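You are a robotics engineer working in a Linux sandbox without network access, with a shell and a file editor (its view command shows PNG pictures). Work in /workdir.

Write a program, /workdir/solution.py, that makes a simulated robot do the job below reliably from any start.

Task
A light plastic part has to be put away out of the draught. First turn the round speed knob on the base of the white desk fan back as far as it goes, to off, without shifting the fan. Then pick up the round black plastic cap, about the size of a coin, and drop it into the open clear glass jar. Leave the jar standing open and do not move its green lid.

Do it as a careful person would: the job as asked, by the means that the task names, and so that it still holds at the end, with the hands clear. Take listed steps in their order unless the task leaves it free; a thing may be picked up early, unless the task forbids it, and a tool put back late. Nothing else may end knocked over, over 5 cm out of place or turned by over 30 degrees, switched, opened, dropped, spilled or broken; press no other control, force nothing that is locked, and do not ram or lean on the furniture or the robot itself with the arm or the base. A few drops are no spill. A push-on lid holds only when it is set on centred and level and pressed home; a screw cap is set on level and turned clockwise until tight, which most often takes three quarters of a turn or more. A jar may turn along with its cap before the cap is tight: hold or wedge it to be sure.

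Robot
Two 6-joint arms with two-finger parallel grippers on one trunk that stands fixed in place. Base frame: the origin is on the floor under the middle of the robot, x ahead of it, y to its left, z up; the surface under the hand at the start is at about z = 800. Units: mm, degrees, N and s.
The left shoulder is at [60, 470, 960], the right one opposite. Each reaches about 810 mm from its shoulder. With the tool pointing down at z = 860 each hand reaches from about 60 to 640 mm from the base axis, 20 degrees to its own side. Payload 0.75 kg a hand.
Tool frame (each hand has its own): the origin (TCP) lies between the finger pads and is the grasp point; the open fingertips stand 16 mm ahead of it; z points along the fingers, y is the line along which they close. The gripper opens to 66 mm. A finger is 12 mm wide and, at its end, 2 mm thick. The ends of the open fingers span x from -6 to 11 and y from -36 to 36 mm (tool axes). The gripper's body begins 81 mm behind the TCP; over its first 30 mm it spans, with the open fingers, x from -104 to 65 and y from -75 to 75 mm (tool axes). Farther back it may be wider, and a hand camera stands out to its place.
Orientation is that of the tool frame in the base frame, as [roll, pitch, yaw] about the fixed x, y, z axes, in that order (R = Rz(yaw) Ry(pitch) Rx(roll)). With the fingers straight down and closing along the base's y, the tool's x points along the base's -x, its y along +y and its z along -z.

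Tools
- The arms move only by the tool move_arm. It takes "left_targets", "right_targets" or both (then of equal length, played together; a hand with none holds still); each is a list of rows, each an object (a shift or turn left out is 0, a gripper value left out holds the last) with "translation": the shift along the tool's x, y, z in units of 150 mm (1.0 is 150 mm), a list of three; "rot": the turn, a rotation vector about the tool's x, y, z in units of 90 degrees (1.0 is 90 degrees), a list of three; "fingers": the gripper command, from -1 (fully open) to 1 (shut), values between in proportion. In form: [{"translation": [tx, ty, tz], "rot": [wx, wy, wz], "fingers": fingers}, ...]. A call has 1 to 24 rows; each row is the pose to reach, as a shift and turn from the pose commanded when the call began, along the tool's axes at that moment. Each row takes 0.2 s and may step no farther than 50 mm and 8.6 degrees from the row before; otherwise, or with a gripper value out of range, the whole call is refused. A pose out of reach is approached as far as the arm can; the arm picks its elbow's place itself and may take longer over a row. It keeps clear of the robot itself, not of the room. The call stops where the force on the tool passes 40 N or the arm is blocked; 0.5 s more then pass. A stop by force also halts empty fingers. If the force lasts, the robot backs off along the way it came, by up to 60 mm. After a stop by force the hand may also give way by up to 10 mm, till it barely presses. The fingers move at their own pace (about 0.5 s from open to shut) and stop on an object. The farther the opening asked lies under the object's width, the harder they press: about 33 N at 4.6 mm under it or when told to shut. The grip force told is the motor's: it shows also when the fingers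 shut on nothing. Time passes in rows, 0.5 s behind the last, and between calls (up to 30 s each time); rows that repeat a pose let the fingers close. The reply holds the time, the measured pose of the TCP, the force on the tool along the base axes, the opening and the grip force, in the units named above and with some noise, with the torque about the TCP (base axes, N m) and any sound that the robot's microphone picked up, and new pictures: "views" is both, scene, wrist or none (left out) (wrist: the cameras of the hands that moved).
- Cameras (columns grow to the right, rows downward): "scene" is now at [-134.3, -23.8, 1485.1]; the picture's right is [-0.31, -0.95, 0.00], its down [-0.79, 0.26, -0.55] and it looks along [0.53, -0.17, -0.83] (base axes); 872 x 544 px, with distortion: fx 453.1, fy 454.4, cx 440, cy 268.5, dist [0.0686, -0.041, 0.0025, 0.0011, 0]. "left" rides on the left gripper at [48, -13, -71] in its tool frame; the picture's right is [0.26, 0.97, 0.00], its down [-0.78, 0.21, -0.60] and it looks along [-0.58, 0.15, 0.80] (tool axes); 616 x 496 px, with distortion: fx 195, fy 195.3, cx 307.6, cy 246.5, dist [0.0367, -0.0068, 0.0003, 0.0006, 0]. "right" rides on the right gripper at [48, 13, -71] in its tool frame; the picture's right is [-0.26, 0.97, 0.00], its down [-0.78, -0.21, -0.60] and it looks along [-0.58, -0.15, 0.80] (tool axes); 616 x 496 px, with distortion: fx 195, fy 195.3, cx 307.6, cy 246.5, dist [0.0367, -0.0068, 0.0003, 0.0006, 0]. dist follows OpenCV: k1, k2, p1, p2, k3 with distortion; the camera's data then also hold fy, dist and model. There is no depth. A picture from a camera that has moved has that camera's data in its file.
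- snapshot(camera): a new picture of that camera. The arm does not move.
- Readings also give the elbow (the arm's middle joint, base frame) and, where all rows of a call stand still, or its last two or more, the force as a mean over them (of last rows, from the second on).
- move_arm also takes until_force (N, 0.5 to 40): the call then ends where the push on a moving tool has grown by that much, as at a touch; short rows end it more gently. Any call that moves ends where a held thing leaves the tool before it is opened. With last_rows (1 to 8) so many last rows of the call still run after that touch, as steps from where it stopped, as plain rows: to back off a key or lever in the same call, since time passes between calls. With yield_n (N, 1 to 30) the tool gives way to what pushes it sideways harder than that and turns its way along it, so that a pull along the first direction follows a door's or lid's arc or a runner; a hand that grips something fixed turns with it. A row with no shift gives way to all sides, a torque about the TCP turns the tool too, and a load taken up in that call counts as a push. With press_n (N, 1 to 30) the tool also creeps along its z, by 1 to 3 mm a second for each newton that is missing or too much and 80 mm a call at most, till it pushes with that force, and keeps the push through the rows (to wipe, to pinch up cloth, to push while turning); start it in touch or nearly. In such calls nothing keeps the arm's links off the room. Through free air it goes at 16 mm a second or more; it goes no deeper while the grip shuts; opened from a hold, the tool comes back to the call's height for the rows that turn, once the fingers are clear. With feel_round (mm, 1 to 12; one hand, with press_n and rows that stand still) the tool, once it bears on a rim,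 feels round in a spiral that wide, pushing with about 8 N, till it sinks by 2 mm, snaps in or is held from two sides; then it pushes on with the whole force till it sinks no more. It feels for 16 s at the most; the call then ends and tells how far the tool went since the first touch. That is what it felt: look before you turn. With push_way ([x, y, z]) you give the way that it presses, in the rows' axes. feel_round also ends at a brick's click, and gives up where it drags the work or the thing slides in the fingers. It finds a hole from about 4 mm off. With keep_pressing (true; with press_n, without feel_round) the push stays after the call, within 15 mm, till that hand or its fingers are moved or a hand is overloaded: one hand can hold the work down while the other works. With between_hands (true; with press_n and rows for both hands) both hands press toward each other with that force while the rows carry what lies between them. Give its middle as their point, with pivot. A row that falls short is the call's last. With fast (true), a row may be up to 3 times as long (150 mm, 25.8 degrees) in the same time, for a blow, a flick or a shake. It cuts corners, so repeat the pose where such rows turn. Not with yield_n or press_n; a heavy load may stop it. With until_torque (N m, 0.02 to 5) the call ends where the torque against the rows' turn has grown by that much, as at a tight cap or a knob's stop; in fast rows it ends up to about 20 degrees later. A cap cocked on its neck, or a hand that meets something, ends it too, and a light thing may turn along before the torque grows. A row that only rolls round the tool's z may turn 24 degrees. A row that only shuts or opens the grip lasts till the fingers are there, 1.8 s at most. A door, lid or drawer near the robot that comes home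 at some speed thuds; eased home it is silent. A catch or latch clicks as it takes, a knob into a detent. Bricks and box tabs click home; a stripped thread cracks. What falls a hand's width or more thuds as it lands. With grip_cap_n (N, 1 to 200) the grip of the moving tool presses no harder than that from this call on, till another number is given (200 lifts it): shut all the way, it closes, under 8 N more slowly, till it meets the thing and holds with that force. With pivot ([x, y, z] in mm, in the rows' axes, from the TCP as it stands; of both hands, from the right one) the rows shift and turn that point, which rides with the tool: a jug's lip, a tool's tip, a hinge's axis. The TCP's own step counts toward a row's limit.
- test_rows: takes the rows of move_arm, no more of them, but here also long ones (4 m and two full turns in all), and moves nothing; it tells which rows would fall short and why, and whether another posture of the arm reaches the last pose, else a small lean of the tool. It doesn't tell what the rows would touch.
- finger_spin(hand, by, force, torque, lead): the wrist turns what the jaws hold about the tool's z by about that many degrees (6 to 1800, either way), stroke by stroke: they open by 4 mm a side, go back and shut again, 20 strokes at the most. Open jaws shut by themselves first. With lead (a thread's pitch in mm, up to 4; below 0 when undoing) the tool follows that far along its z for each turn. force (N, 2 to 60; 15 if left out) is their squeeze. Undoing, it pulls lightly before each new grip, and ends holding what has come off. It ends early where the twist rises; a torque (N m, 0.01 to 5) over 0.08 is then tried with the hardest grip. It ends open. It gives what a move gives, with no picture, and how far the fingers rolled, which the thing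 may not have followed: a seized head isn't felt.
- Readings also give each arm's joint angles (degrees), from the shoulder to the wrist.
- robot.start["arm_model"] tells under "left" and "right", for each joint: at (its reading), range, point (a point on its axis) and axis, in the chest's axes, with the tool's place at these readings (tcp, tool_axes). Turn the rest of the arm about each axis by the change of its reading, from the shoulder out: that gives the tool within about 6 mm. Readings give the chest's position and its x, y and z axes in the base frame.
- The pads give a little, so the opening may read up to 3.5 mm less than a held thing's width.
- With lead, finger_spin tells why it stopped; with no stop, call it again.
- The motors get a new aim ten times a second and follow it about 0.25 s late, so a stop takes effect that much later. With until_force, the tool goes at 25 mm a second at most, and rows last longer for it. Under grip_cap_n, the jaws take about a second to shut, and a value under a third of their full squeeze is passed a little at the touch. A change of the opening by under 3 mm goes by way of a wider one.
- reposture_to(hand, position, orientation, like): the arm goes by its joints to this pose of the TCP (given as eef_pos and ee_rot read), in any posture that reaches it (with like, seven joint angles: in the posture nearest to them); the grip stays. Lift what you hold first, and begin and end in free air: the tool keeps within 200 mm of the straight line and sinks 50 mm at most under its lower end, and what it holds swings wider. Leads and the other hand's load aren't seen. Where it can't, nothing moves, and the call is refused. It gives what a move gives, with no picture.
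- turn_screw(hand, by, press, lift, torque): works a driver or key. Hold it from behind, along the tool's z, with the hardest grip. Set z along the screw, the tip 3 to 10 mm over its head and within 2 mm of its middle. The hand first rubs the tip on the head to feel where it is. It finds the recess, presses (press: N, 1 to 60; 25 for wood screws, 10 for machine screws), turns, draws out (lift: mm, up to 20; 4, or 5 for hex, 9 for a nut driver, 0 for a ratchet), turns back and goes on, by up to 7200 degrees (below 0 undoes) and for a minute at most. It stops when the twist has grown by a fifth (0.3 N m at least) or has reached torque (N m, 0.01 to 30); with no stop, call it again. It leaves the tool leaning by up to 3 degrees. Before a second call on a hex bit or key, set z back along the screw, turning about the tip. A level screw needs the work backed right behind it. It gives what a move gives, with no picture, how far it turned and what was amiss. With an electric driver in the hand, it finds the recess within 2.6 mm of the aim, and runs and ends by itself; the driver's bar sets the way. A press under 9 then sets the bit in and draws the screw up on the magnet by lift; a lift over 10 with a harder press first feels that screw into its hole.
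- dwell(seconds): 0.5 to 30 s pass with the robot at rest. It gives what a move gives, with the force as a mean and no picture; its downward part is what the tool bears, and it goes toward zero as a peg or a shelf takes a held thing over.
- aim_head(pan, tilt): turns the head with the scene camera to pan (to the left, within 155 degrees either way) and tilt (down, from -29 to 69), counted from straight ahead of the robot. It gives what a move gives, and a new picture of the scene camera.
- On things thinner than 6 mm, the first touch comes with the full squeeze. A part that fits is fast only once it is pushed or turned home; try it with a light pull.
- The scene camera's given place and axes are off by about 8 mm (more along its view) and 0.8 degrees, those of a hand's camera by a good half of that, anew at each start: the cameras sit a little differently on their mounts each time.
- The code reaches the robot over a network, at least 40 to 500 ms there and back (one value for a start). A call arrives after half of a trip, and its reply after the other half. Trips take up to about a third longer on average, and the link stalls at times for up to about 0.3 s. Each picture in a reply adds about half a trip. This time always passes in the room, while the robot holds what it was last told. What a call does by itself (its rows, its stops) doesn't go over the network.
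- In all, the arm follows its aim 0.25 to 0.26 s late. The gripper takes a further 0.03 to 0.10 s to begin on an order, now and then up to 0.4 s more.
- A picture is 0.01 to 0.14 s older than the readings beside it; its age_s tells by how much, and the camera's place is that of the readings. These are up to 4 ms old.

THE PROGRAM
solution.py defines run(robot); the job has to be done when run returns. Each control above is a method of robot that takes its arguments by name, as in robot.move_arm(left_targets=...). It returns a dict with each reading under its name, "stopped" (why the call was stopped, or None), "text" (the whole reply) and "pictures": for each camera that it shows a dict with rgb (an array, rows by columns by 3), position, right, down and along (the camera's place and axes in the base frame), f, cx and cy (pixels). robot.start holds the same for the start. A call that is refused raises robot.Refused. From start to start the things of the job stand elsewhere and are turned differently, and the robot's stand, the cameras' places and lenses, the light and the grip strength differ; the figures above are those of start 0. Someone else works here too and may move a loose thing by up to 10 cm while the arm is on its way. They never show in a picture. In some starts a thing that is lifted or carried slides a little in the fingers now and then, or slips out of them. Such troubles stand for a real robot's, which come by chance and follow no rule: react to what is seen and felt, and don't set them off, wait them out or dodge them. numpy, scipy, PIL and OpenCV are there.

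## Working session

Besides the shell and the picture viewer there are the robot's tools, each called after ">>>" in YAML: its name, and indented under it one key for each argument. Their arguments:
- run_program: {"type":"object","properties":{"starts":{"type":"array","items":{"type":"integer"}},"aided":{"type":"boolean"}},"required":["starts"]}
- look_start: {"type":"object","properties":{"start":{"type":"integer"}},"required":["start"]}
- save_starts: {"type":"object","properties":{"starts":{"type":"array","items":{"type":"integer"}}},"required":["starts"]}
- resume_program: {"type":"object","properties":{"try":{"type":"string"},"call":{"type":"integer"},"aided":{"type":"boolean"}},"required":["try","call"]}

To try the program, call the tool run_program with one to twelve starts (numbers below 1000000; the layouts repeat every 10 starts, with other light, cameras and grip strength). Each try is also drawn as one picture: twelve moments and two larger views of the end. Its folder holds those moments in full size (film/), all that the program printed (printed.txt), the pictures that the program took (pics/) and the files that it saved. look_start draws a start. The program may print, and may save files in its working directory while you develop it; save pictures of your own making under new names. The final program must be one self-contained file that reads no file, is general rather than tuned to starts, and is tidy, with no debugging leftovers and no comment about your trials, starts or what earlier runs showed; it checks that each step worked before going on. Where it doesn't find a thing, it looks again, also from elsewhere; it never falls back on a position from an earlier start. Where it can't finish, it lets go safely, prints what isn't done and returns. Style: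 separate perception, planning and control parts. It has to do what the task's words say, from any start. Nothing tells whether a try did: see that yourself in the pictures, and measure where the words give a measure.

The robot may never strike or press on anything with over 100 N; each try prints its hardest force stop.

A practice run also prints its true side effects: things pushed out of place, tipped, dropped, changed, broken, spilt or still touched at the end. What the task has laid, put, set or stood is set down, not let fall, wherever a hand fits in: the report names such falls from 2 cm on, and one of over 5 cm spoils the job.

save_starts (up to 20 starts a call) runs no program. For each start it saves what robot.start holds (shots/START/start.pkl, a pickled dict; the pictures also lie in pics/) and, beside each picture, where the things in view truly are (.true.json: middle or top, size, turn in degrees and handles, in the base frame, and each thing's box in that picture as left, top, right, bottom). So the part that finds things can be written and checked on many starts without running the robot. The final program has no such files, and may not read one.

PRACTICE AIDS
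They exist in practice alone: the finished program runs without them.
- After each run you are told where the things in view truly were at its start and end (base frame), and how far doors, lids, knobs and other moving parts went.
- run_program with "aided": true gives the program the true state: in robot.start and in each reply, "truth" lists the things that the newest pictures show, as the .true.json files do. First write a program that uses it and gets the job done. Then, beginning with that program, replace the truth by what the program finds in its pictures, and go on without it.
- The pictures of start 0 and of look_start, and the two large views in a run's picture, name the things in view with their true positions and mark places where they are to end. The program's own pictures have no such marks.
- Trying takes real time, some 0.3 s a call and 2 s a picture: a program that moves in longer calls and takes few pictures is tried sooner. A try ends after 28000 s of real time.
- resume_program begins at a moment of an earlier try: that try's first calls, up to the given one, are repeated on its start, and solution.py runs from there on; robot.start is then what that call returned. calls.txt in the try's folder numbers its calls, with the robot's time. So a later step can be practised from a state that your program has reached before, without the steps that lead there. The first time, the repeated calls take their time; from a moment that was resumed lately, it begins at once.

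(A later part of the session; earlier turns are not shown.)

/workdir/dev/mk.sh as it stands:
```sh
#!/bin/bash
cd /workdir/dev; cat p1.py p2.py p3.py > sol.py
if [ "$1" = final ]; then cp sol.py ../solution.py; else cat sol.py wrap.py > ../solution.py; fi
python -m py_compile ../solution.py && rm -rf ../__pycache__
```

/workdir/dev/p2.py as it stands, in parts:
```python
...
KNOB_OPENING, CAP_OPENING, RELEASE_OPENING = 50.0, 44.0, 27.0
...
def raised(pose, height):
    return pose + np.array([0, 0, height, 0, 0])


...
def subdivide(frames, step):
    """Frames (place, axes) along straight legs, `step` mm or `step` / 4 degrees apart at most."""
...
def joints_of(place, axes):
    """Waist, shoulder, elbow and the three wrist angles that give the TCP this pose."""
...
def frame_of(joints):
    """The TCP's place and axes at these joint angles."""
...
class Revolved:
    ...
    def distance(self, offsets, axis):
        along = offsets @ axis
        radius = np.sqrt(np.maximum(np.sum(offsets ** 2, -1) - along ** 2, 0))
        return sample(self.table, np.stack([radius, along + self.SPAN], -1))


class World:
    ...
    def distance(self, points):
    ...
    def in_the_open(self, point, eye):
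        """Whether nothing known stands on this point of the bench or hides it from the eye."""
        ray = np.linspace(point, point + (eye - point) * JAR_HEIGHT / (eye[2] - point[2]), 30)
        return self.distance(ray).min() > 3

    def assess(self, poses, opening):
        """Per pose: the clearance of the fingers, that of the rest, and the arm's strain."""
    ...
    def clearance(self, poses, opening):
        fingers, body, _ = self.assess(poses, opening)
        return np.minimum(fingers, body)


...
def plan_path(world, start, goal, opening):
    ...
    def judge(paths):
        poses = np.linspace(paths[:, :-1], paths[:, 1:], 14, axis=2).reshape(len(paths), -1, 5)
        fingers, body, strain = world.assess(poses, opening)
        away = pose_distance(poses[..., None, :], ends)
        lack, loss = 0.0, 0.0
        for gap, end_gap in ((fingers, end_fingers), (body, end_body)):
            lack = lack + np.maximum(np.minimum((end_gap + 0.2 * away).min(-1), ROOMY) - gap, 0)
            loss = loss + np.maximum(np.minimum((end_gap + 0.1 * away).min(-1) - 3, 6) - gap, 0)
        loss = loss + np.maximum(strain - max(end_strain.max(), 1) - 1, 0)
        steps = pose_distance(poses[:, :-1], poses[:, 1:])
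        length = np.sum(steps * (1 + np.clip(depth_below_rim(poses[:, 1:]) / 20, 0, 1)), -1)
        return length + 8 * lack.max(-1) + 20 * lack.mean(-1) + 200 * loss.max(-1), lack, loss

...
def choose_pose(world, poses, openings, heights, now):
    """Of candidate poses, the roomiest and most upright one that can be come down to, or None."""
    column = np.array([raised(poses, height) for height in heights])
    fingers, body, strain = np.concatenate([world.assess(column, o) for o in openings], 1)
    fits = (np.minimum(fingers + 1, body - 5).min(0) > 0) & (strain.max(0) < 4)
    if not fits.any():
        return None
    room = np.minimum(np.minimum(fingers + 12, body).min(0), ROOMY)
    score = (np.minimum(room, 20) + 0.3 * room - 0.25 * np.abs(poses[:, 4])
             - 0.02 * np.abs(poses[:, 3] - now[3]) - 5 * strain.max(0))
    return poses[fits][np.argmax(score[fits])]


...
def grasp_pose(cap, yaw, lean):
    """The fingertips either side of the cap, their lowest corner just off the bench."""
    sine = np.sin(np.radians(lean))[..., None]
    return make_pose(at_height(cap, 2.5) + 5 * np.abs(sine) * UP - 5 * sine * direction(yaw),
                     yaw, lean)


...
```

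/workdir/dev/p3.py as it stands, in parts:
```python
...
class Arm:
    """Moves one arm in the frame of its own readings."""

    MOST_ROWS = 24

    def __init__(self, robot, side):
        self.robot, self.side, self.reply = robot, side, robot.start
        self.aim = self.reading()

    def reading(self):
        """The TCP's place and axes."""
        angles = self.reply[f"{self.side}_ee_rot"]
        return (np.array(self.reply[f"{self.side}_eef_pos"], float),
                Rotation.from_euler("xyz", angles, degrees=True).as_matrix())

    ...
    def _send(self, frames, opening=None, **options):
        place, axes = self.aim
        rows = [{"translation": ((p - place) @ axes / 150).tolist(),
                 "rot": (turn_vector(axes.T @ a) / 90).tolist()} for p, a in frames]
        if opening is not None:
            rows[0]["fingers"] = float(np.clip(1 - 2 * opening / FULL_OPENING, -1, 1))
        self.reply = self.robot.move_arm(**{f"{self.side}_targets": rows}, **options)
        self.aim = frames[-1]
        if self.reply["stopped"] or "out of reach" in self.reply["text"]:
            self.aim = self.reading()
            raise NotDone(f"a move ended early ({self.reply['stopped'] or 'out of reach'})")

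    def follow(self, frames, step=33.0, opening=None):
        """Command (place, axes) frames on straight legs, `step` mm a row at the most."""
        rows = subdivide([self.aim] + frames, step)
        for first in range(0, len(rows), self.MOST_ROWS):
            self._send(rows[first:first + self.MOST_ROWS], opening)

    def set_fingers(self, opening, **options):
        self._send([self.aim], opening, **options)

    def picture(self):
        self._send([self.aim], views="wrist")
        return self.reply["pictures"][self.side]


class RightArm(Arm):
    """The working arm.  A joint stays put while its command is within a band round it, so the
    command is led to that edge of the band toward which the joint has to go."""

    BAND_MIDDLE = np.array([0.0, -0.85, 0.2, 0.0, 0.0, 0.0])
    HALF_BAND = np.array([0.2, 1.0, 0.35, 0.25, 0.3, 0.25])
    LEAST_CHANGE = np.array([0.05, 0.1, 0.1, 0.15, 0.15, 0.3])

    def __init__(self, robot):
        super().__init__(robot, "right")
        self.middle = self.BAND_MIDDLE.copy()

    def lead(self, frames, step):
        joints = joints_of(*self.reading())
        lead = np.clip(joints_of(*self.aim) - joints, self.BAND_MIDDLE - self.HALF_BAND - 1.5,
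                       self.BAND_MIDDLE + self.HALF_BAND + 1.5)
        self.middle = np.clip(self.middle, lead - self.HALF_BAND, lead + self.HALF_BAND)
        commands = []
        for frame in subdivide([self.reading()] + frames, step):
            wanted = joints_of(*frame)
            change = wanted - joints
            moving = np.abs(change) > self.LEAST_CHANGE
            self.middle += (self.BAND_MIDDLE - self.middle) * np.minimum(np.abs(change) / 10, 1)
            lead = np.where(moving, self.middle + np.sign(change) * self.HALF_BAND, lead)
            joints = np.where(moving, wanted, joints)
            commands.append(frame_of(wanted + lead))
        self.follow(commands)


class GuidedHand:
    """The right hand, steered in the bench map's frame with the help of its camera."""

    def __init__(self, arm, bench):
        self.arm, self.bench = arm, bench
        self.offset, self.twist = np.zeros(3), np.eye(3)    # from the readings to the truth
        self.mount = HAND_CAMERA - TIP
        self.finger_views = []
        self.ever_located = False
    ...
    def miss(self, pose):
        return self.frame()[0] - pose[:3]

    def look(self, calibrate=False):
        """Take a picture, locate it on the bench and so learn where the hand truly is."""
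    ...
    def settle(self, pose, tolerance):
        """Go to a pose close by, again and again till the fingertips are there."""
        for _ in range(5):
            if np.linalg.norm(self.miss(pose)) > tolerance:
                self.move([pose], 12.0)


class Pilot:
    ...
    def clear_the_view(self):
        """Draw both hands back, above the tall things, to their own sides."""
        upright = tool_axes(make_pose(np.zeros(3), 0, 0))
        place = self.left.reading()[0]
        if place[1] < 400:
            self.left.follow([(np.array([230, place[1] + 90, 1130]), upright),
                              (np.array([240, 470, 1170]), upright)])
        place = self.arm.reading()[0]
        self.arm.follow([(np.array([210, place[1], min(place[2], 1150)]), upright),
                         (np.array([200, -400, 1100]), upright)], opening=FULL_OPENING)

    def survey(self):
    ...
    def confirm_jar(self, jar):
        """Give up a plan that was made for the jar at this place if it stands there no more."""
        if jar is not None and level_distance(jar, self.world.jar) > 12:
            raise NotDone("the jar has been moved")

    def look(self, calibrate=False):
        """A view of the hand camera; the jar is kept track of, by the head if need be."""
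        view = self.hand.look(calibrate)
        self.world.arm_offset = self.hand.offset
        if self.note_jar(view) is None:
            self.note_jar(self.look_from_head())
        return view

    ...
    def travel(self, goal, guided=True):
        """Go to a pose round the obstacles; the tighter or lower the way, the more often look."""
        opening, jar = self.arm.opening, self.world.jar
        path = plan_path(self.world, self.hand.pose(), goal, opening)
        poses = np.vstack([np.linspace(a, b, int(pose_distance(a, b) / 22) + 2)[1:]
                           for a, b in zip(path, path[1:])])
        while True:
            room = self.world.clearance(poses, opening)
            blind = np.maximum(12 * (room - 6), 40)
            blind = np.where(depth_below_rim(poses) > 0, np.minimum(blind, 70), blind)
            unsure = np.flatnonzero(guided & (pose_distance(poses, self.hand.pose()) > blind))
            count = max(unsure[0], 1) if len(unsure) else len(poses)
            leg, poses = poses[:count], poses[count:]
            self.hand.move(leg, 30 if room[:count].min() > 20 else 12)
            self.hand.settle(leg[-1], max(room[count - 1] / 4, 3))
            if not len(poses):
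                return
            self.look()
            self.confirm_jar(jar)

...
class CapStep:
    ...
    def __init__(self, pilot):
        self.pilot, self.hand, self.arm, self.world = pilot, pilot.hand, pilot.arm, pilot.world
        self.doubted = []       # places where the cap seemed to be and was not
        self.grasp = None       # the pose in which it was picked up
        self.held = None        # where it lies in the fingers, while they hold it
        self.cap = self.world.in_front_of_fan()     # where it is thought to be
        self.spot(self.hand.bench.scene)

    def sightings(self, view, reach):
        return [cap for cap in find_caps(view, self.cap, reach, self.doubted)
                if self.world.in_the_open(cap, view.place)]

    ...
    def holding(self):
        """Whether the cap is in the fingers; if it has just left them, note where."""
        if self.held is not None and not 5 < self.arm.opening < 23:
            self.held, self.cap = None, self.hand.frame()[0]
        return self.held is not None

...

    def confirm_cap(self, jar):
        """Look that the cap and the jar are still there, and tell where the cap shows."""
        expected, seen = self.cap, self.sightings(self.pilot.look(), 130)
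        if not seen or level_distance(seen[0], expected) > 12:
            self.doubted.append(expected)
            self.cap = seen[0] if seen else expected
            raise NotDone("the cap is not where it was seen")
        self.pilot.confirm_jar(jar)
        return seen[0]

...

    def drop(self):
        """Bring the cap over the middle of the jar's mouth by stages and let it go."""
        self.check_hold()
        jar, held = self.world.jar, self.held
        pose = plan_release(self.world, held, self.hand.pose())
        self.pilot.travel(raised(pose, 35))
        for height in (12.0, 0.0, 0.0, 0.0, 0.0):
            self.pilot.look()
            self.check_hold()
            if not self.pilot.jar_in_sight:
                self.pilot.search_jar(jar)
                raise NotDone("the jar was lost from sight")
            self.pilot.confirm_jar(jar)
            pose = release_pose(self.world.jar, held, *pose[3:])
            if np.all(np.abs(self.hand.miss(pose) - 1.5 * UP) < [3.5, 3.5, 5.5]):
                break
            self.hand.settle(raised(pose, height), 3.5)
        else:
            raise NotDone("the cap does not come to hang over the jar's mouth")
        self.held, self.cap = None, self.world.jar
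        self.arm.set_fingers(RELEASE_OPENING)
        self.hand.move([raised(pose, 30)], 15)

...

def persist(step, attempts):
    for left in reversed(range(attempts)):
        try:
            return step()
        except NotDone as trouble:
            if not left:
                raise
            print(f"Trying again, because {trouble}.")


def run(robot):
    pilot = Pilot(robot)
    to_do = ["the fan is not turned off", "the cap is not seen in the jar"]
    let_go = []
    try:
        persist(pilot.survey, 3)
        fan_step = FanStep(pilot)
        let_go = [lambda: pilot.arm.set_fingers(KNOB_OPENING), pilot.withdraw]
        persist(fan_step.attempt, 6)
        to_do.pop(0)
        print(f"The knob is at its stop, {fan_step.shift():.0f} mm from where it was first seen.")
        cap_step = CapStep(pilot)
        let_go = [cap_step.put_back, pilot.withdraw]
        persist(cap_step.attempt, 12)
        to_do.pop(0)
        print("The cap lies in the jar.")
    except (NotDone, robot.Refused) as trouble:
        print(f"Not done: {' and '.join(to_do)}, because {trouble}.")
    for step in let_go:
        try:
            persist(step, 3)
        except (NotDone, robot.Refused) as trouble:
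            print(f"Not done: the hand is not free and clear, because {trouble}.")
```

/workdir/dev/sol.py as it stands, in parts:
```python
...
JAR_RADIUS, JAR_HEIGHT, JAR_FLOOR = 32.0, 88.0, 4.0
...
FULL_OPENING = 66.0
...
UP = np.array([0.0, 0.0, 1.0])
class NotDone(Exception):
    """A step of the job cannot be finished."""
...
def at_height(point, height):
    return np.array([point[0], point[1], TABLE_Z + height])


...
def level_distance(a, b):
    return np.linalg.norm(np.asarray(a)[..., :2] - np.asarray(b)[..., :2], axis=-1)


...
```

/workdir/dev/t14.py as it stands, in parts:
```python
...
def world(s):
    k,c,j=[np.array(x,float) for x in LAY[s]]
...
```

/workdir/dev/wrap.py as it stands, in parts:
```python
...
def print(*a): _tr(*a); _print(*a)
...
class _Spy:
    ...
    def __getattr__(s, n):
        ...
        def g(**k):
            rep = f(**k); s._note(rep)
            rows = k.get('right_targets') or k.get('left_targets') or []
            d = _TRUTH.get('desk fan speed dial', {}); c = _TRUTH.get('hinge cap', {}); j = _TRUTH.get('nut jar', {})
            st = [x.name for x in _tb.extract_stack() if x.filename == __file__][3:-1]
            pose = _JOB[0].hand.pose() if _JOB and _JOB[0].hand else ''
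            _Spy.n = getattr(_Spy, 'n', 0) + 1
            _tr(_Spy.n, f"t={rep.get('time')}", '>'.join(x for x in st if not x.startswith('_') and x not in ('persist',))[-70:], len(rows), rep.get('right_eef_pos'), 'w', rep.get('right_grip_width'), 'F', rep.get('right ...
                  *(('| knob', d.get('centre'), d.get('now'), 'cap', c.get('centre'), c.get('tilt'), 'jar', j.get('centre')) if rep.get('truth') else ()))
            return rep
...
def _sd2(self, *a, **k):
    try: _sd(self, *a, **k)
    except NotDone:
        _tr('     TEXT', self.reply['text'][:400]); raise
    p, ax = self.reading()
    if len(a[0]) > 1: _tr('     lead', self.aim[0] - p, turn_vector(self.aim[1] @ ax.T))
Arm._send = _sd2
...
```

View /tmp/m.png

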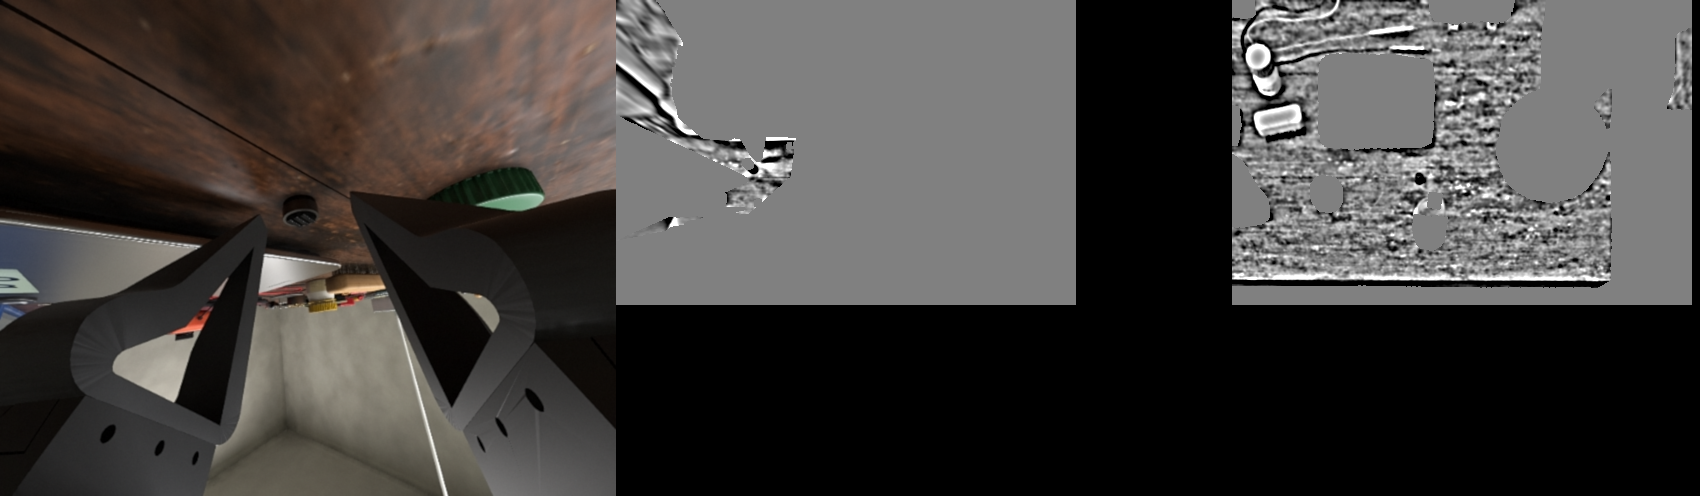

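```bash
cd /workdir/dev; python - <<'E'
s=open('p2.py').read()
s=s.replace('''        ray = np.linspace(point, point + (eye - point) * JAR_HEIGHT / (eye[2] - point[2]), 30)
        return self.distance(ray).min() > 3
''','''        low_part = min(JAR_HEIGHT / (eye[2] - point[2]), 1)
        return self.distance(np.linspace(point, point + low_part * (eye - point), 30)).min() > 0
''')
s=s.replace('''        loss = loss + np.maximum(strain - max(end_strain.max(), 1) - 1, 0)
''','''        lack = lack + 20 * np.clip(strain - max(end_strain.max(), 0.5), 0, 1)
        loss = loss + np.maximum(strain - max(end_strain.max(), 1) - 1, 0)
''').replace("- 5 * strain.max(0))","- 9 * strain.max(0))")
s=s.replace("at_height(cap, 2.5) + 5 * np.abs(sine) * UP - 5 * sine","at_height(cap, 2.0) + 3 * np.abs(sine) * UP - 6 * sine")
open('p2.py','w').write(s)

s=open('p3.py').read()
s=s.replace('''    def set_fingers(self, opening, **options):
        self._send([self.aim], opening, **options)

    def picture(self):
        self._send([self.aim], views="wrist")
        return self.reply["pictures"][self.side]

''','')
a=s.index('    """The working arm.');b=s.index("class GuidedHand")
s=s[:a]+'''    """The working arm.  Friction holds a joint while its command is within a band round it, so
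    the command is led to the band's edge to move the joint, and to its middle to rest it."""

    BAND_MIDDLE = np.array([0.0, -0.85, 0.2, 0.0, 0.0, 0.0])
    HALF_BAND = np.array([0.2, 1.0, 0.35, 0.25, 0.3, 0.25])
    LEAST_CHANGE = np.array([0.05, 0.1, 0.1, 0.15, 0.15, 0.3])

    def __init__(self, robot):
        super().__init__(robot, "right")
        self.middle = self.BAND_MIDDLE.copy()

    def _joints_and_lead(self):
        """The joints and the command's lead on them; the bands shift so as to hold that lead."""
        joints = joints_of(*self.reading())
        lead = np.clip(joints_of(*self.aim) - joints, self.BAND_MIDDLE - self.HALF_BAND - 1.5,
                       self.BAND_MIDDLE + self.HALF_BAND + 1.5)
        self.middle = np.clip(self.middle, lead - self.HALF_BAND, lead + self.HALF_BAND)
        return joints, lead

    def _resting(self):
        joints, _ = self._joints_and_lead()
        return frame_of(joints + (self.middle + self.BAND_MIDDLE) / 2)

    def lead(self, frames, step):
        joints, lead = self._joints_and_lead()
        commands = []
        for frame in subdivide([self.reading()] + frames, step):
            wanted = joints_of(*frame)
            change = wanted - joints
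            moving = np.abs(change) > self.LEAST_CHANGE
            self.middle += (self.BAND_MIDDLE - self.middle) * np.minimum(np.abs(change) / 10, 1)
            lead = np.where(moving, self.middle + np.sign(change) * self.HALF_BAND, lead)
            joints = np.where(moving, wanted, joints)
            commands.append(frame_of(wanted + lead))
        self.follow(commands)

    def set_fingers(self, opening, **options):
        self._send([self._resting()] * 2, opening, **options)

    def picture(self):
        self._send([self._resting()], views="wrist")
        return self.reply["pictures"][self.side]


'''+s[b:]
s=s.replace('rows[0]["fingers"]','rows[-1]["fingers"]')
s=s.replace("def follow(self, frames, step=33.0, opening=None):","def follow(self, frames):").replace('''on straight legs, `step` mm a row at the most."""
        rows = subdivide([self.aim] + frames, step)''','''on straight legs."""
        rows = subdivide([self.aim] + frames, self.LONGEST_ROW)''').replace("self.MOST_ROWS], opening)","self.MOST_ROWS])").replace("    MOST_ROWS = 24\n","    MOST_ROWS, LONGEST_ROW = 24, 33.0\n")
s=s.replace("upright)], opening=FULL_OPENING)\n","upright)])\n        self.arm.set_fingers(FULL_OPENING)\n")
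s=s.replace('''            room = self.world.clearance(poses, opening)
''','''            fingers, body, strain = self.world.assess(poses, opening)
            room = np.minimum(fingers, body)
''').replace("30 if room[:count].min() > 20 else 12","30 if room[:count].min() > 20 and strain[:count].max() < 0.8 else 12")
a=s.index("    def confirm_cap(");b=s.index("    def drop(")
s=s[:a]+'''    def confirm_cap(self, jar, must_show):
        """Look that the cap and the jar have not gone elsewhere, and tell where the cap is."""
        expected, seen = self.cap, self.sightings(self.pilot.look(), 130)
        cap = seen[0] if seen else expected
        if level_distance(cap, expected) > 12 or (must_show and not seen):
            self.doubted.append(expected)
            self.cap = cap
            raise NotDone("the cap is not where it was seen")
        self.pilot.confirm_jar(jar)
        return cap

    def pick(self, yaw, lean, top):
        """Come down on the cap by stages, looking at each, then grip it and lift it."""
        self.arm.set_fingers(CAP_OPENING)
        jar = self.world.jar
        self.pilot.travel(raised(grasp_pose(self.cap, yaw, lean), top))
        for height in (min(top, 55.0), 15.0):       # its place is taken from the steeper views
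            self.cap = self.confirm_cap(jar, must_show=True)
            self.grasp = raised(grasp_pose(self.cap, yaw, lean), -1.5 * min(self.misses, 2))
            self.hand.settle(raised(self.grasp, height), 1.5 + height / 6)
        for _ in range(4):
            self.confirm_cap(jar, must_show=False)
            if np.all(np.abs(self.hand.miss(self.grasp) + UP) < [2, 2, 2.8]):
                break
            self.hand.settle(self.grasp, 1.8)
        for force in (self.TOUCH, self.GRIP):
            self.arm.set_fingers(0, grip_cap_n=force)
        tip, axes = self.hand.frame()
        self.held = (self.cap - tip) @ axes * [1, 0, 1]
        if not self.holding():
            self.doubted.append(self.cap)
            self.misses += 1
            raise NotDone("the fingers did not shut on the cap")
        self.hand.settle(raised(self.grasp, top), 8.0)

'''+s[b:]
s=s.replace("        self.grasp = None       #","        self.misses = 0         # after a grip on nothing the next one goes deeper\n        self.grasp = None       #")
a=s.index("def persist(");b=s.index("def run(")
s=s[:a]+'''def persist(step, attempts):
    """Try a step till it works, the attempts are used up or the same trouble keeps coming."""
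    troubles = []
    while True:
        try:
            return step()
        except NotDone as trouble:
            troubles.append(str(trouble))
            if len(troubles) == attempts or troubles[-4:] == troubles[-1:] * 4:
                raise
            print(f"Trying again, because {trouble}.")


'''+s[b:]
open('p3.py','w').write(s)
s=open('wrap.py').read()
s=s.replace("rep.get('right_grip_width'), 'F'","rep.get('right_grip_width'), rep.get('right_grip_force'), 'F'").replace("if len(a[0]) > 1:","if len(a[0]) > 2:")
open('wrap.py','w').write(s)
E
./mk.sh; awk 'length>100' sol.py; cp -r /workdir/dev/p?.py /tmp/
```

```text
    around = np.sort([ring_mean(flat, 12, 17, 1.0, toward, 22.5) for toward in range(0, 360, 45)], 0)
            self.hand.move(leg, 30 if room[:count].min() > 20 and strain[:count].max() < 0.8 else 12)
```

>>> run_program:
  starts: [31,39,33,37,41,45]
  aided: true

```text
start 31: the program ran to its end; ended at 214 s after 103 calls; force stops 0; side effects: none; picture: runs/013_start31/film.png
truly, at the start (base frame, mm): desk fan speed dial middle [480.0, -210.0, 847.0], turned to 80.0 degrees (shut 0.0, open 120.0); hinge cap middle [434.0, -59.0, 805.0], turned 25.0 degrees; nut jar middle [371.0, 10.0, 844.0], turned -56.0 degrees; desk fan vanes middle [480.0, -238.0, 1065.0], turned to 18734.3 degrees (shut 0.0, open 180.0); lid middle [380.0, 180.0, 807.0], turned -90.0 degrees; desk fan middle [480.0, -280.0, 999.0], turned 180.0 degrees; spray bottle trigger middle [350.0, 389.0, 1025.0], turned to -0.0 degrees (shut 0.0, open 20.0); spray bottle middle [350.0, 352.0, 935.0], turned -90.0 degrees; kitchen scale middle [558.0, 80.0, 809.0], turned 0.0 degrees; cleaning brush middle [515.0, 270.0, 817.0],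 turned -78.0 degrees; kitchen scale tare button middle [613.0, -6.0, 819.0], slid to -0.0 (shut 0.0, open 2.0)
truly, at the end (base frame, mm): desk fan speed dial middle [480.0, -210.0, 847.0], turned to -0.0 degrees (shut 0.0, open 120.0); hinge cap middle [368.0, 7.0, 809.0], turned -77.0 degrees; nut jar middle [371.0, 10.0, 844.0], turned -56.0 degrees; spray bottle trigger middle [350.0, 389.0, 1025.0], turned to -0.0 degrees (shut 0.0, open 20.0); desk fan vanes middle [480.0, -238.0, 1065.0], turned to 212968.0 degrees (shut 0.0, open 180.0); desk fan middle [480.0, -280.0, 999.0], turned 180.0 degrees; lid middle [380.0, 180.0, 807.0], turned -90.0 degrees; kitchen scale middle [558.0, 80.0, 809.0], turned 0.0 degrees; spray bottle middle [350.0, 352.0, 935.0], turned -90.0 degrees; kitchen scale tare button middle [613.0, -6.0, 819.0], slid to -0.0 (shut 0.0, open 2.0); test probe middle [677.0, 3.0, 806.0], turned -95.0 degrees; cleaning brush middle [515.0, 270.0, 817.0], turned -78.0 degrees; cleaning rag middle [373.0, 598.0, 801.0], its own corners [[266.0, 695.0, 801.0], [274.0, 497.0, 801.0], [473.0, 505.0, 801.0], [465.0, 702.0, 801.0]], 100% lying open; test probe middle [716.0, 43.0, 806.0], turned -86.0 degrees
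truly, parts that move: desk fan speed dial turns from 0 (shut) to 120 (open) degrees: 80 at the start, -0 to 86.9 on the way, -0 at the end; desk fan vanes turns from 0 (shut) to 180 (open) degrees: 18734.3 at the start, 18734.3 to 212968 on the way, 212968 at the end; spray bottle trigger turns from 0 (shut) to 20 (open) degrees: -0 at the start, -0 to -0 on the way, -0 at the end; kitchen scale tare button slides from 0 (shut) to 2 (open) mm: -0 at the start, -0 to -0 on the way, -0 at the end; slotted terminal screw turns from 0 (shut) to 340 (open) degrees: 0 at the start, 0 to 0 on the way, 0 at the end; top right small parts cabinet drawer slides from 0 (shut) to 117 (open) mm: 0 at the start, 0 to 0 on the way, 0 at the end; middle right small parts cabinet drawer slides from 0 (shut) to 117 (open) mm: 0 at the start, 0 to 0 on the way, 0 at the end; bottom right small parts cabinet drawer slides from 0 (shut) to 117 (open) mm: 0 at the start, 0 to 0 on the way, 0 at the end
The knob is at its stop, 0 mm from where it was first seen.
The cap lies in the jar.

start 39: the program ran to its end; ended at 248 s after 128 calls; force stops 0; side effects: none; picture: runs/013_start39/film.png
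truly, at the start (base frame, mm): desk fan speed dial middle [480.0, -260.0, 847.0], turned to 80.0 degrees (shut 0.0, open 120.0); hinge cap middle [321.0, -117.0, 805.0], turned 118.0 degrees; nut jar middle [370.0, -11.0, 844.0], turned -163.0 degrees; desk fan vanes middle [480.0, -288.0, 1065.0], turned to 19189.5 degrees (shut 0.0, open 180.0); lid middle [380.0, 130.0, 807.0], turned -90.0 degrees; desk fan middle [480.0, -330.0, 999.0], turned 180.0 degrees; spray bottle middle [350.0, 303.0, 935.0], turned -90.0 degrees; kitchen scale middle [558.0, 30.0, 809.0], turned 0.0 degrees; cleaning brush middle [515.0, 220.0, 817.0], turned -78.0 degrees; kitchen scale tare button middle [613.0, -56.0, 819.0], slid to -0.0 (shut 0.0, open 2.0)
truly, at the end (base frame, mm): desk fan speed dial middle [480.0, -260.0, 847.0], turned to -0.0 degrees (shut 0.0, open 120.0); hinge cap middle [353.0, -7.0, 809.0], turned -100.0 degrees; nut jar middle [370.0, -11.0, 844.0], turned -163.0 degrees; spray bottle trigger middle [350.0, 339.0, 1025.0], turned to -0.0 degrees (shut 0.0, open 20.0); lid middle [380.0, 130.0, 807.0], turned -90.0 degrees; desk fan vanes middle [480.0, -288.0, 1065.0], turned to 253702.0 degrees (shut 0.0, open 180.0); kitchen scale middle [558.0, 30.0, 809.0], turned 0.0 degrees; kitchen scale tare button middle [613.0, -56.0, 819.0], slid to -0.0 (shut 0.0, open 2.0); desk fan middle [480.0, -330.0, 999.0], turned -180.0 degrees; spray bottle middle [350.0, 303.0, 935.0], turned -90.0 degrees; cleaning brush middle [515.0, 220.0, 817.0], turned -78.0 degrees; test probe middle [677.0, -47.0, 806.0], turned -95.0 degrees; cleaning rag middle [373.0, 548.0, 801.0], its own corners [[266.0, 645.0, 801.0], [274.0, 447.0, 801.0], [473.0, 455.0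, 801.0], [465.0, 652.0, 801.0]], 100% lying open; lid middle [610.0, 250.0, 847.0], turned -120.0 degrees; test probe middle [716.0, -7.0, 806.0], turned -86.0 degrees; flux jar middle [610.0, 250.0, 825.0], turned -120.0 degrees
truly, parts that move: desk fan speed dial turns from 0 (shut) to 120 (open) degrees: 80 at the start, -0 to 80 on the way, -0 at the end; desk fan vanes turns from 0 (shut) to 180 (open) degrees: 19189.5 at the start, 19189.5 to 253702 on the way, 253702 at the end; kitchen scale tare button slides from 0 (shut) to 2 (open) mm: -0 at the start, -0 to -0 on the way, -0 at the end; spray bottle trigger turns from 0 (shut) to 20 (open) degrees: -0 at the start, -0 to -0 on the way, -0 at the end; top right small parts cabinet drawer slides from 0 (shut) to 117 (open) mm: 0 at the start, 0 to 0 on the way, 0 at the end; middle right small parts cabinet drawer slides from 0 (shut) to 117 (open) mm: 0 at the start, 0 to 0 on the way, 0 at the end; bottom right small parts cabinet drawer slides from 0 (shut) to 117 (open) mm: 0 at the start, 0 to 0 on the way, 0 at the end; desk lamp switch slides from 0 (shut) to 2 (open) mm: -0 at the start, -0 to -0 on the way, -0 at the end
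The knob is at its stop, 0 mm from where it was first seen.
Trying again, because the fingers did not shut on the cap.
The cap lies in the jar.

start 33: the program ran to its end; ended at 271 s after 128 calls; force stops 0; side effects: none; picture: runs/013_start33/film.png
truly, at the start (base frame, mm): desk fan speed dial middle [480.0, -210.0, 847.0], turned to 80.0 degrees (shut 0.0, open 120.0); hinge cap middle [416.0, -7.0, 805.0], turned -62.0 degrees; nut jar middle [302.0, -29.0, 844.0], turned -161.0 degrees; desk fan vanes middle [480.0, -238.0, 1065.0], turned to 18354.9 degrees (shut 0.0, open 180.0); desk fan middle [480.0, -280.0, 999.0], turned 180.0 degrees; lid middle [380.0, 180.0, 807.0], turned -90.0 degrees; spray bottle trigger middle [350.0, 389.0, 1025.0], turned to -0.0 degrees (shut 0.0, open 20.0); spray bottle middle [350.0, 353.0, 935.0], turned -90.0 degrees; kitchen scale middle [558.0, 80.0, 809.0], turned 0.0 degrees; kitchen scale tare button middle [613.0, -6.0, 819.0], slid to -0.0 (shut 0.0, open 2.0); cleaning brush middle [515.0, 270.0, 817.0], turned -78.0 degrees
truly, at the end (base frame, mm): desk fan speed dial middle [480.0, -210.0, 847.0], turned to 0.2 degrees (shut 0.0, open 120.0); hinge cap middle [301.0, -43.0, 809.0], turned -31.0 degrees; nut jar middle [302.0, -29.0, 844.0], turned -161.0 degrees; spray bottle trigger middle [350.0, 389.0, 1025.0], turned to -0.0 degrees (shut 0.0, open 20.0); desk fan vanes middle [480.0, -238.0, 1065.0], turned to 321149.8 degrees (shut 0.0, open 180.0); desk fan middle [480.0, -280.0, 999.0], turned -180.0 degrees; lid middle [380.0, 180.0, 807.0], turned -90.0 degrees; kitchen scale middle [558.0, 80.0, 809.0], turned 0.0 degrees; spray bottle middle [350.0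, 353.0, 935.0], turned -90.0 degrees; kitchen scale tare button middle [613.0, -6.0, 819.0], slid to -0.0 (shut 0.0, open 2.0); test probe middle [677.0, 3.0, 806.0], turned -95.0 degrees; cleaning brush middle [515.0, 270.0, 817.0], turned -78.0 degrees; cleaning rag middle [373.0, 598.0, 801.0], its own corners [[266.0, 695.0, 801.0], [274.0, 497.0, 801.0], [473.0, 505.0, 801.0], [465.0, 702.0, 801.0]], 100% lying open; test probe middle [716.0, 43.0, 806.0], turned -86.0 degrees
truly, parts that move: desk fan speed dial turns from 0 (shut) to 120 (open) degrees: 80 at the start, -0 to 84.7 on the way, 0.2 at the end; desk fan vanes turns from 0 (shut) to 180 (open) degrees: 18354.9 at the start, 18354.9 to 321150 on the way, 321150 at the end; spray bottle trigger turns from 0 (shut) to 20 (open) degrees: -0 at the start, -0 to -0 on the way, -0 at the end; kitchen scale tare button slides from 0 (shut) to 2 (open) mm: -0 at the start, -0 to -0 on the way, -0 at the end; top right small parts cabinet drawer slides from 0 (shut) to 117 (open) mm: 0 at the start, 0 to 0 on the way, 0 at the end; middle right small parts cabinet drawer slides from 0 (shut) to 117 (open) mm: 0 at the start, 0 to 0 on the way, 0 at the end; bottom right small parts cabinet drawer slides from 0 (shut) to 117 (open) mm: 0 at the start, 0 to 0 on the way, 0 at the end; desk lamp switch slides from 0 (shut) to 2 (open) mm: -0 at the start, -0 to -0 on the way, -0 at the end
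The knob is at its stop, 1 mm from where it was first seen.
The cap lies in the jar.

start 37: the simulator could not run this start; take another

start 41: the program ran to its end; ended at 525 s after 240 calls; force stops 1, the hardest at 40 N; side effects: none; picture: runs/013_start41/film.png
truly, at the start (base frame, mm): desk fan speed dial middle [480.0, -210.0, 847.0], turned to 80.0 degrees (shut 0.0, open 120.0); hinge cap middle [434.0, -59.0, 805.0], turned 25.0 degrees; nut jar middle [371.0, 10.0, 844.0], turned -56.0 degrees; desk fan vanes middle [480.0, -238.0, 1065.0], turned to 19771.3 degrees (shut 0.0, open 180.0); desk fan middle [480.0, -280.0, 999.0], turned 180.0 degrees; lid middle [380.0, 180.0, 807.0], turned -90.0 degrees; spray bottle middle [350.0, 352.0, 935.0], turned -90.0 degrees; kitchen scale middle [558.0, 80.0, 809.0], turned 0.0 degrees; kitchen scale tare button middle [613.0, -6.0, 819.0], slid to -0.0 (shut 0.0, open 2.0); cleaning brush middle [515.0, 270.0, 817.0], turned -78.0 degrees
truly, at the end (base frame, mm): desk fan speed dial middle [481.0, -210.0, 847.0], turned to 0.0 degrees (shut 0.0, open 120.0); hinge cap middle [421.0, 68.0, 813.0], turned -34.0 degrees; nut jar middle [415.0, 61.0, 844.0], turned -59.0 degrees; spray bottle trigger middle [350.0, 389.0, 1025.0], turned to -0.0 degrees (shut 0.0, open 20.0); lid middle [380.0, 180.0, 807.0], turned -90.0 degrees; desk fan vanes middle [480.0, -238.0, 1065.0], turned to 312984.1 degrees (shut 0.0, open 180.0); kitchen scale middle [558.0, 80.0, 809.0], turned 0.0 degrees; kitchen scale tare button middle [613.0, -6.0, 819.0], slid to -0.0 (shut 0.0, open 2.0); spray bottle middle [350.0, 352.0, 935.0], turned -90.0 degrees; desk fan middle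 [480.0, -280.0, 999.0], turned 180.0 degrees; cleaning brush middle [515.0, 270.0, 817.0], turned -78.0 degrees; test probe middle [677.0, 3.0, 806.0], turned -95.0 degrees; cleaning rag middle [373.0, 598.0, 801.0], its own corners [[266.0, 695.0, 801.0], [274.0, 497.0, 801.0], [473.0, 505.0, 801.0], [465.0, 702.0, 801.0]], 100% lying open; test probe middle [716.0, 43.0, 806.0], turned -86.0 degrees; lid middle [610.0, 300.0, 847.0], turned -120.0 degrees; flux jar middle [610.0, 300.0, 825.0], turned -120.0 degrees
truly, parts that move: desk fan speed dial turns from 0 (shut) to 120 (open) degrees: 80 at the start, -0 to 84 on the way, 0 at the end; desk fan vanes turns from 0 (shut) to 180 (open) degrees: 19771.3 at the start, 19771.3 to 312984 on the way, 312984 at the end; kitchen scale tare button slides from 0 (shut) to 2 (open) mm: -0 at the start, -0 to -0 on the way, -0 at the end; slotted terminal screw turns from 0 (shut) to 340 (open) degrees: 0 at the start, 0 to 0 on the way, 0 at the end; cross-head terminal screw turns from 0 (shut) to 340 (open) degrees: 0 at the start, 0 to 0 on the way, 0 at the end; spray bottle trigger turns from 0 (shut) to 20 (open) degrees: -0 at the start, -0 to -0 on the way, -0 at the end; middle right small parts cabinet drawer slides from 0 (shut) to 117 (open) mm: 0 at the start, 0 to 0 on the way, 0 at the end; top right small parts cabinet drawer slides from 0 (shut) to 117 (open) mm: 0 at the start, 0 to 0 on the way, 0 at the end
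Trying again, because a move ended early (stopped in row 2 (right hand): the force on the tool passed its limit at 40 N (the readings are from after the stop); the commanded pose is now the measured one).
The knob is at its stop, 1 mm from where it was first seen.
Trying again, because the jar has been moved.
Trying again, because the cap is not to be seen in the jar.
Trying again, because the cap is not to be seen within reach.
Trying again, because the cap is not to be seen within reach.
Trying again, because the cap is not to be seen within reach.
Not done: the cap is not seen in the jar, because the cap is not to be seen within reach.

start 45: the program ran to its end; ended at 227 s after 127 calls; force stops 0; side effects: none; picture: runs/013_start45/film.png
truly, at the start (base frame, mm): desk fan speed dial middle [530.0, -310.0, 847.0], turned to 80.0 degrees (shut 0.0, open 120.0); hinge cap middle [342.0, -127.0, 805.0], turned -144.0 degrees; nut jar middle [433.0, -111.0, 844.0], turned -69.0 degrees; spray bottle trigger middle [400.0, 289.0, 1025.0], turned to -0.0 degrees (shut 0.0, open 20.0); desk fan vanes middle [530.0, -338.0, 1065.0], turned to 17140.7 degrees (shut 0.0, open 180.0); spray bottle middle [400.0, 253.0, 935.0], turned -90.0 degrees; cleaning rag middle [423.0, 498.0, 801.0], its own corners [[316.0, 595.0, 801.0], [324.0, 397.0, 801.0], [523.0, 405.0, 801.0], [515.0, 602.0, 801.0]], 100% lying open; desk fan middle [530.0, -380.0, 999.0], turned 180.0 degrees; radio board middle [585.0, 435.0, 809.0], turned -114.0 degrees; lamp driver board middle [575.0, 540.0, 809.0], turned -71.0 degrees; cross-head terminal screw middle [573.0, 294.0, 828.0], turned to 0.0 degrees (shut 0.0, open 340.0); terminal block middle [575.0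, 310.0, 813.0], turned -97.0 degrees; sooted glass fuse middle [646.0, 492.0, 803.0], turned -55.0 degrees; stripped cable end middle [681.0, 343.0, 820.0], turned -70.0 degrees; cable lug block middle [690.0, 320.0, 812.0], turned -70.0 degrees; cleaning brush middle [565.0, 170.0, 817.0], turned -78.0 degrees
truly, at the end (base frame, mm): desk fan speed dial middle [530.0, -310.0, 847.0], turned to -0.0 degrees (shut 0.0, open 120.0); hinge cap middle [435.0, -112.0, 809.0], turned -133.0 degrees; nut jar middle [433.0, -111.0, 844.0], turned -70.0 degrees; spray bottle trigger middle [400.0, 289.0, 1025.0], turned to -0.0 degrees (shut 0.0, open 20.0); desk fan vanes middle [530.0, -338.0, 1065.0], turned to 232830.7 degrees (shut 0.0, open 180.0); desk fan middle [530.0, -380.0, 999.0], turned -180.0 degrees; kitchen scale middle [608.0, -20.0, 809.0], turned 0.0 degrees; kitchen scale tare button middle [663.0, -106.0, 819.0], slid to -0.0 (shut 0.0, open 2.0); spray bottle middle [400.0, 253.0, 935.0], turned -90.0 degrees; cleaning rag middle [423.0, 498.0, 801.0], its own corners [[316.0, 595.0, 801.0], [324.0, 397.0, 801.0], [523.0, 405.0, 801.0], [515.0, 602.0, 801.0]], 100% lying open; lid middle [430.0, 80.0, 807.0], turned -90.0 degrees; test probe middle [727.0, -97.0, 806.0], turned -95.0 degrees; radio board middle [585.0, 435.0, 809.0], turned -114.0 degrees; lamp driver board middle [575.0, 540.0, 809.0], turned -71.0 degrees; terminal block middle [575.0, 310.0, 813.0], turned -97.0 degrees; test probe middle [766.0, -57.0, 806.0], turned -86.0 degrees
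truly, parts that move: desk fan speed dial turns from 0 (shut) to 120 (open) degrees: 80 at the start, -0 to 83.1 on the way, -0 at the end; spray bottle trigger turns from 0 (shut) to 20 (open) degrees: -0 at the start, -0 to -0 on the way, -0 at the end; desk fan vanes turns from 0 (shut) to 180 (open) degrees: 17140.7 at the start, 17140.7 to 232831 on the way, 232831 at the end; cross-head terminal screw turns from 0 (shut) to 340 (open) degrees: 0 at the start, 0 to 0 on the way, 0 at the end; kitchen scale tare button slides from 0 (shut) to 2 (open) mm: -0 at the start, -0 to -0 on the way, -0 at the end; spares drawer slides from 0 (shut) to 300 (open) mm: 0 at the start, 0 to 0 on the way, 0 at the end; middle right small parts cabinet drawer slides from 0 (shut) to 117 (open) mm: 0 at the start, 0 to 0 on the way, 0 at the end; bottom right small parts cabinet drawer slides from 0 (shut) to 117 (open) mm: 0 at the start, 0 to 0 on the way, 0 at the end
The knob is at its stop, 0 mm from where it was first seen.
The cap lies in the jar.
```

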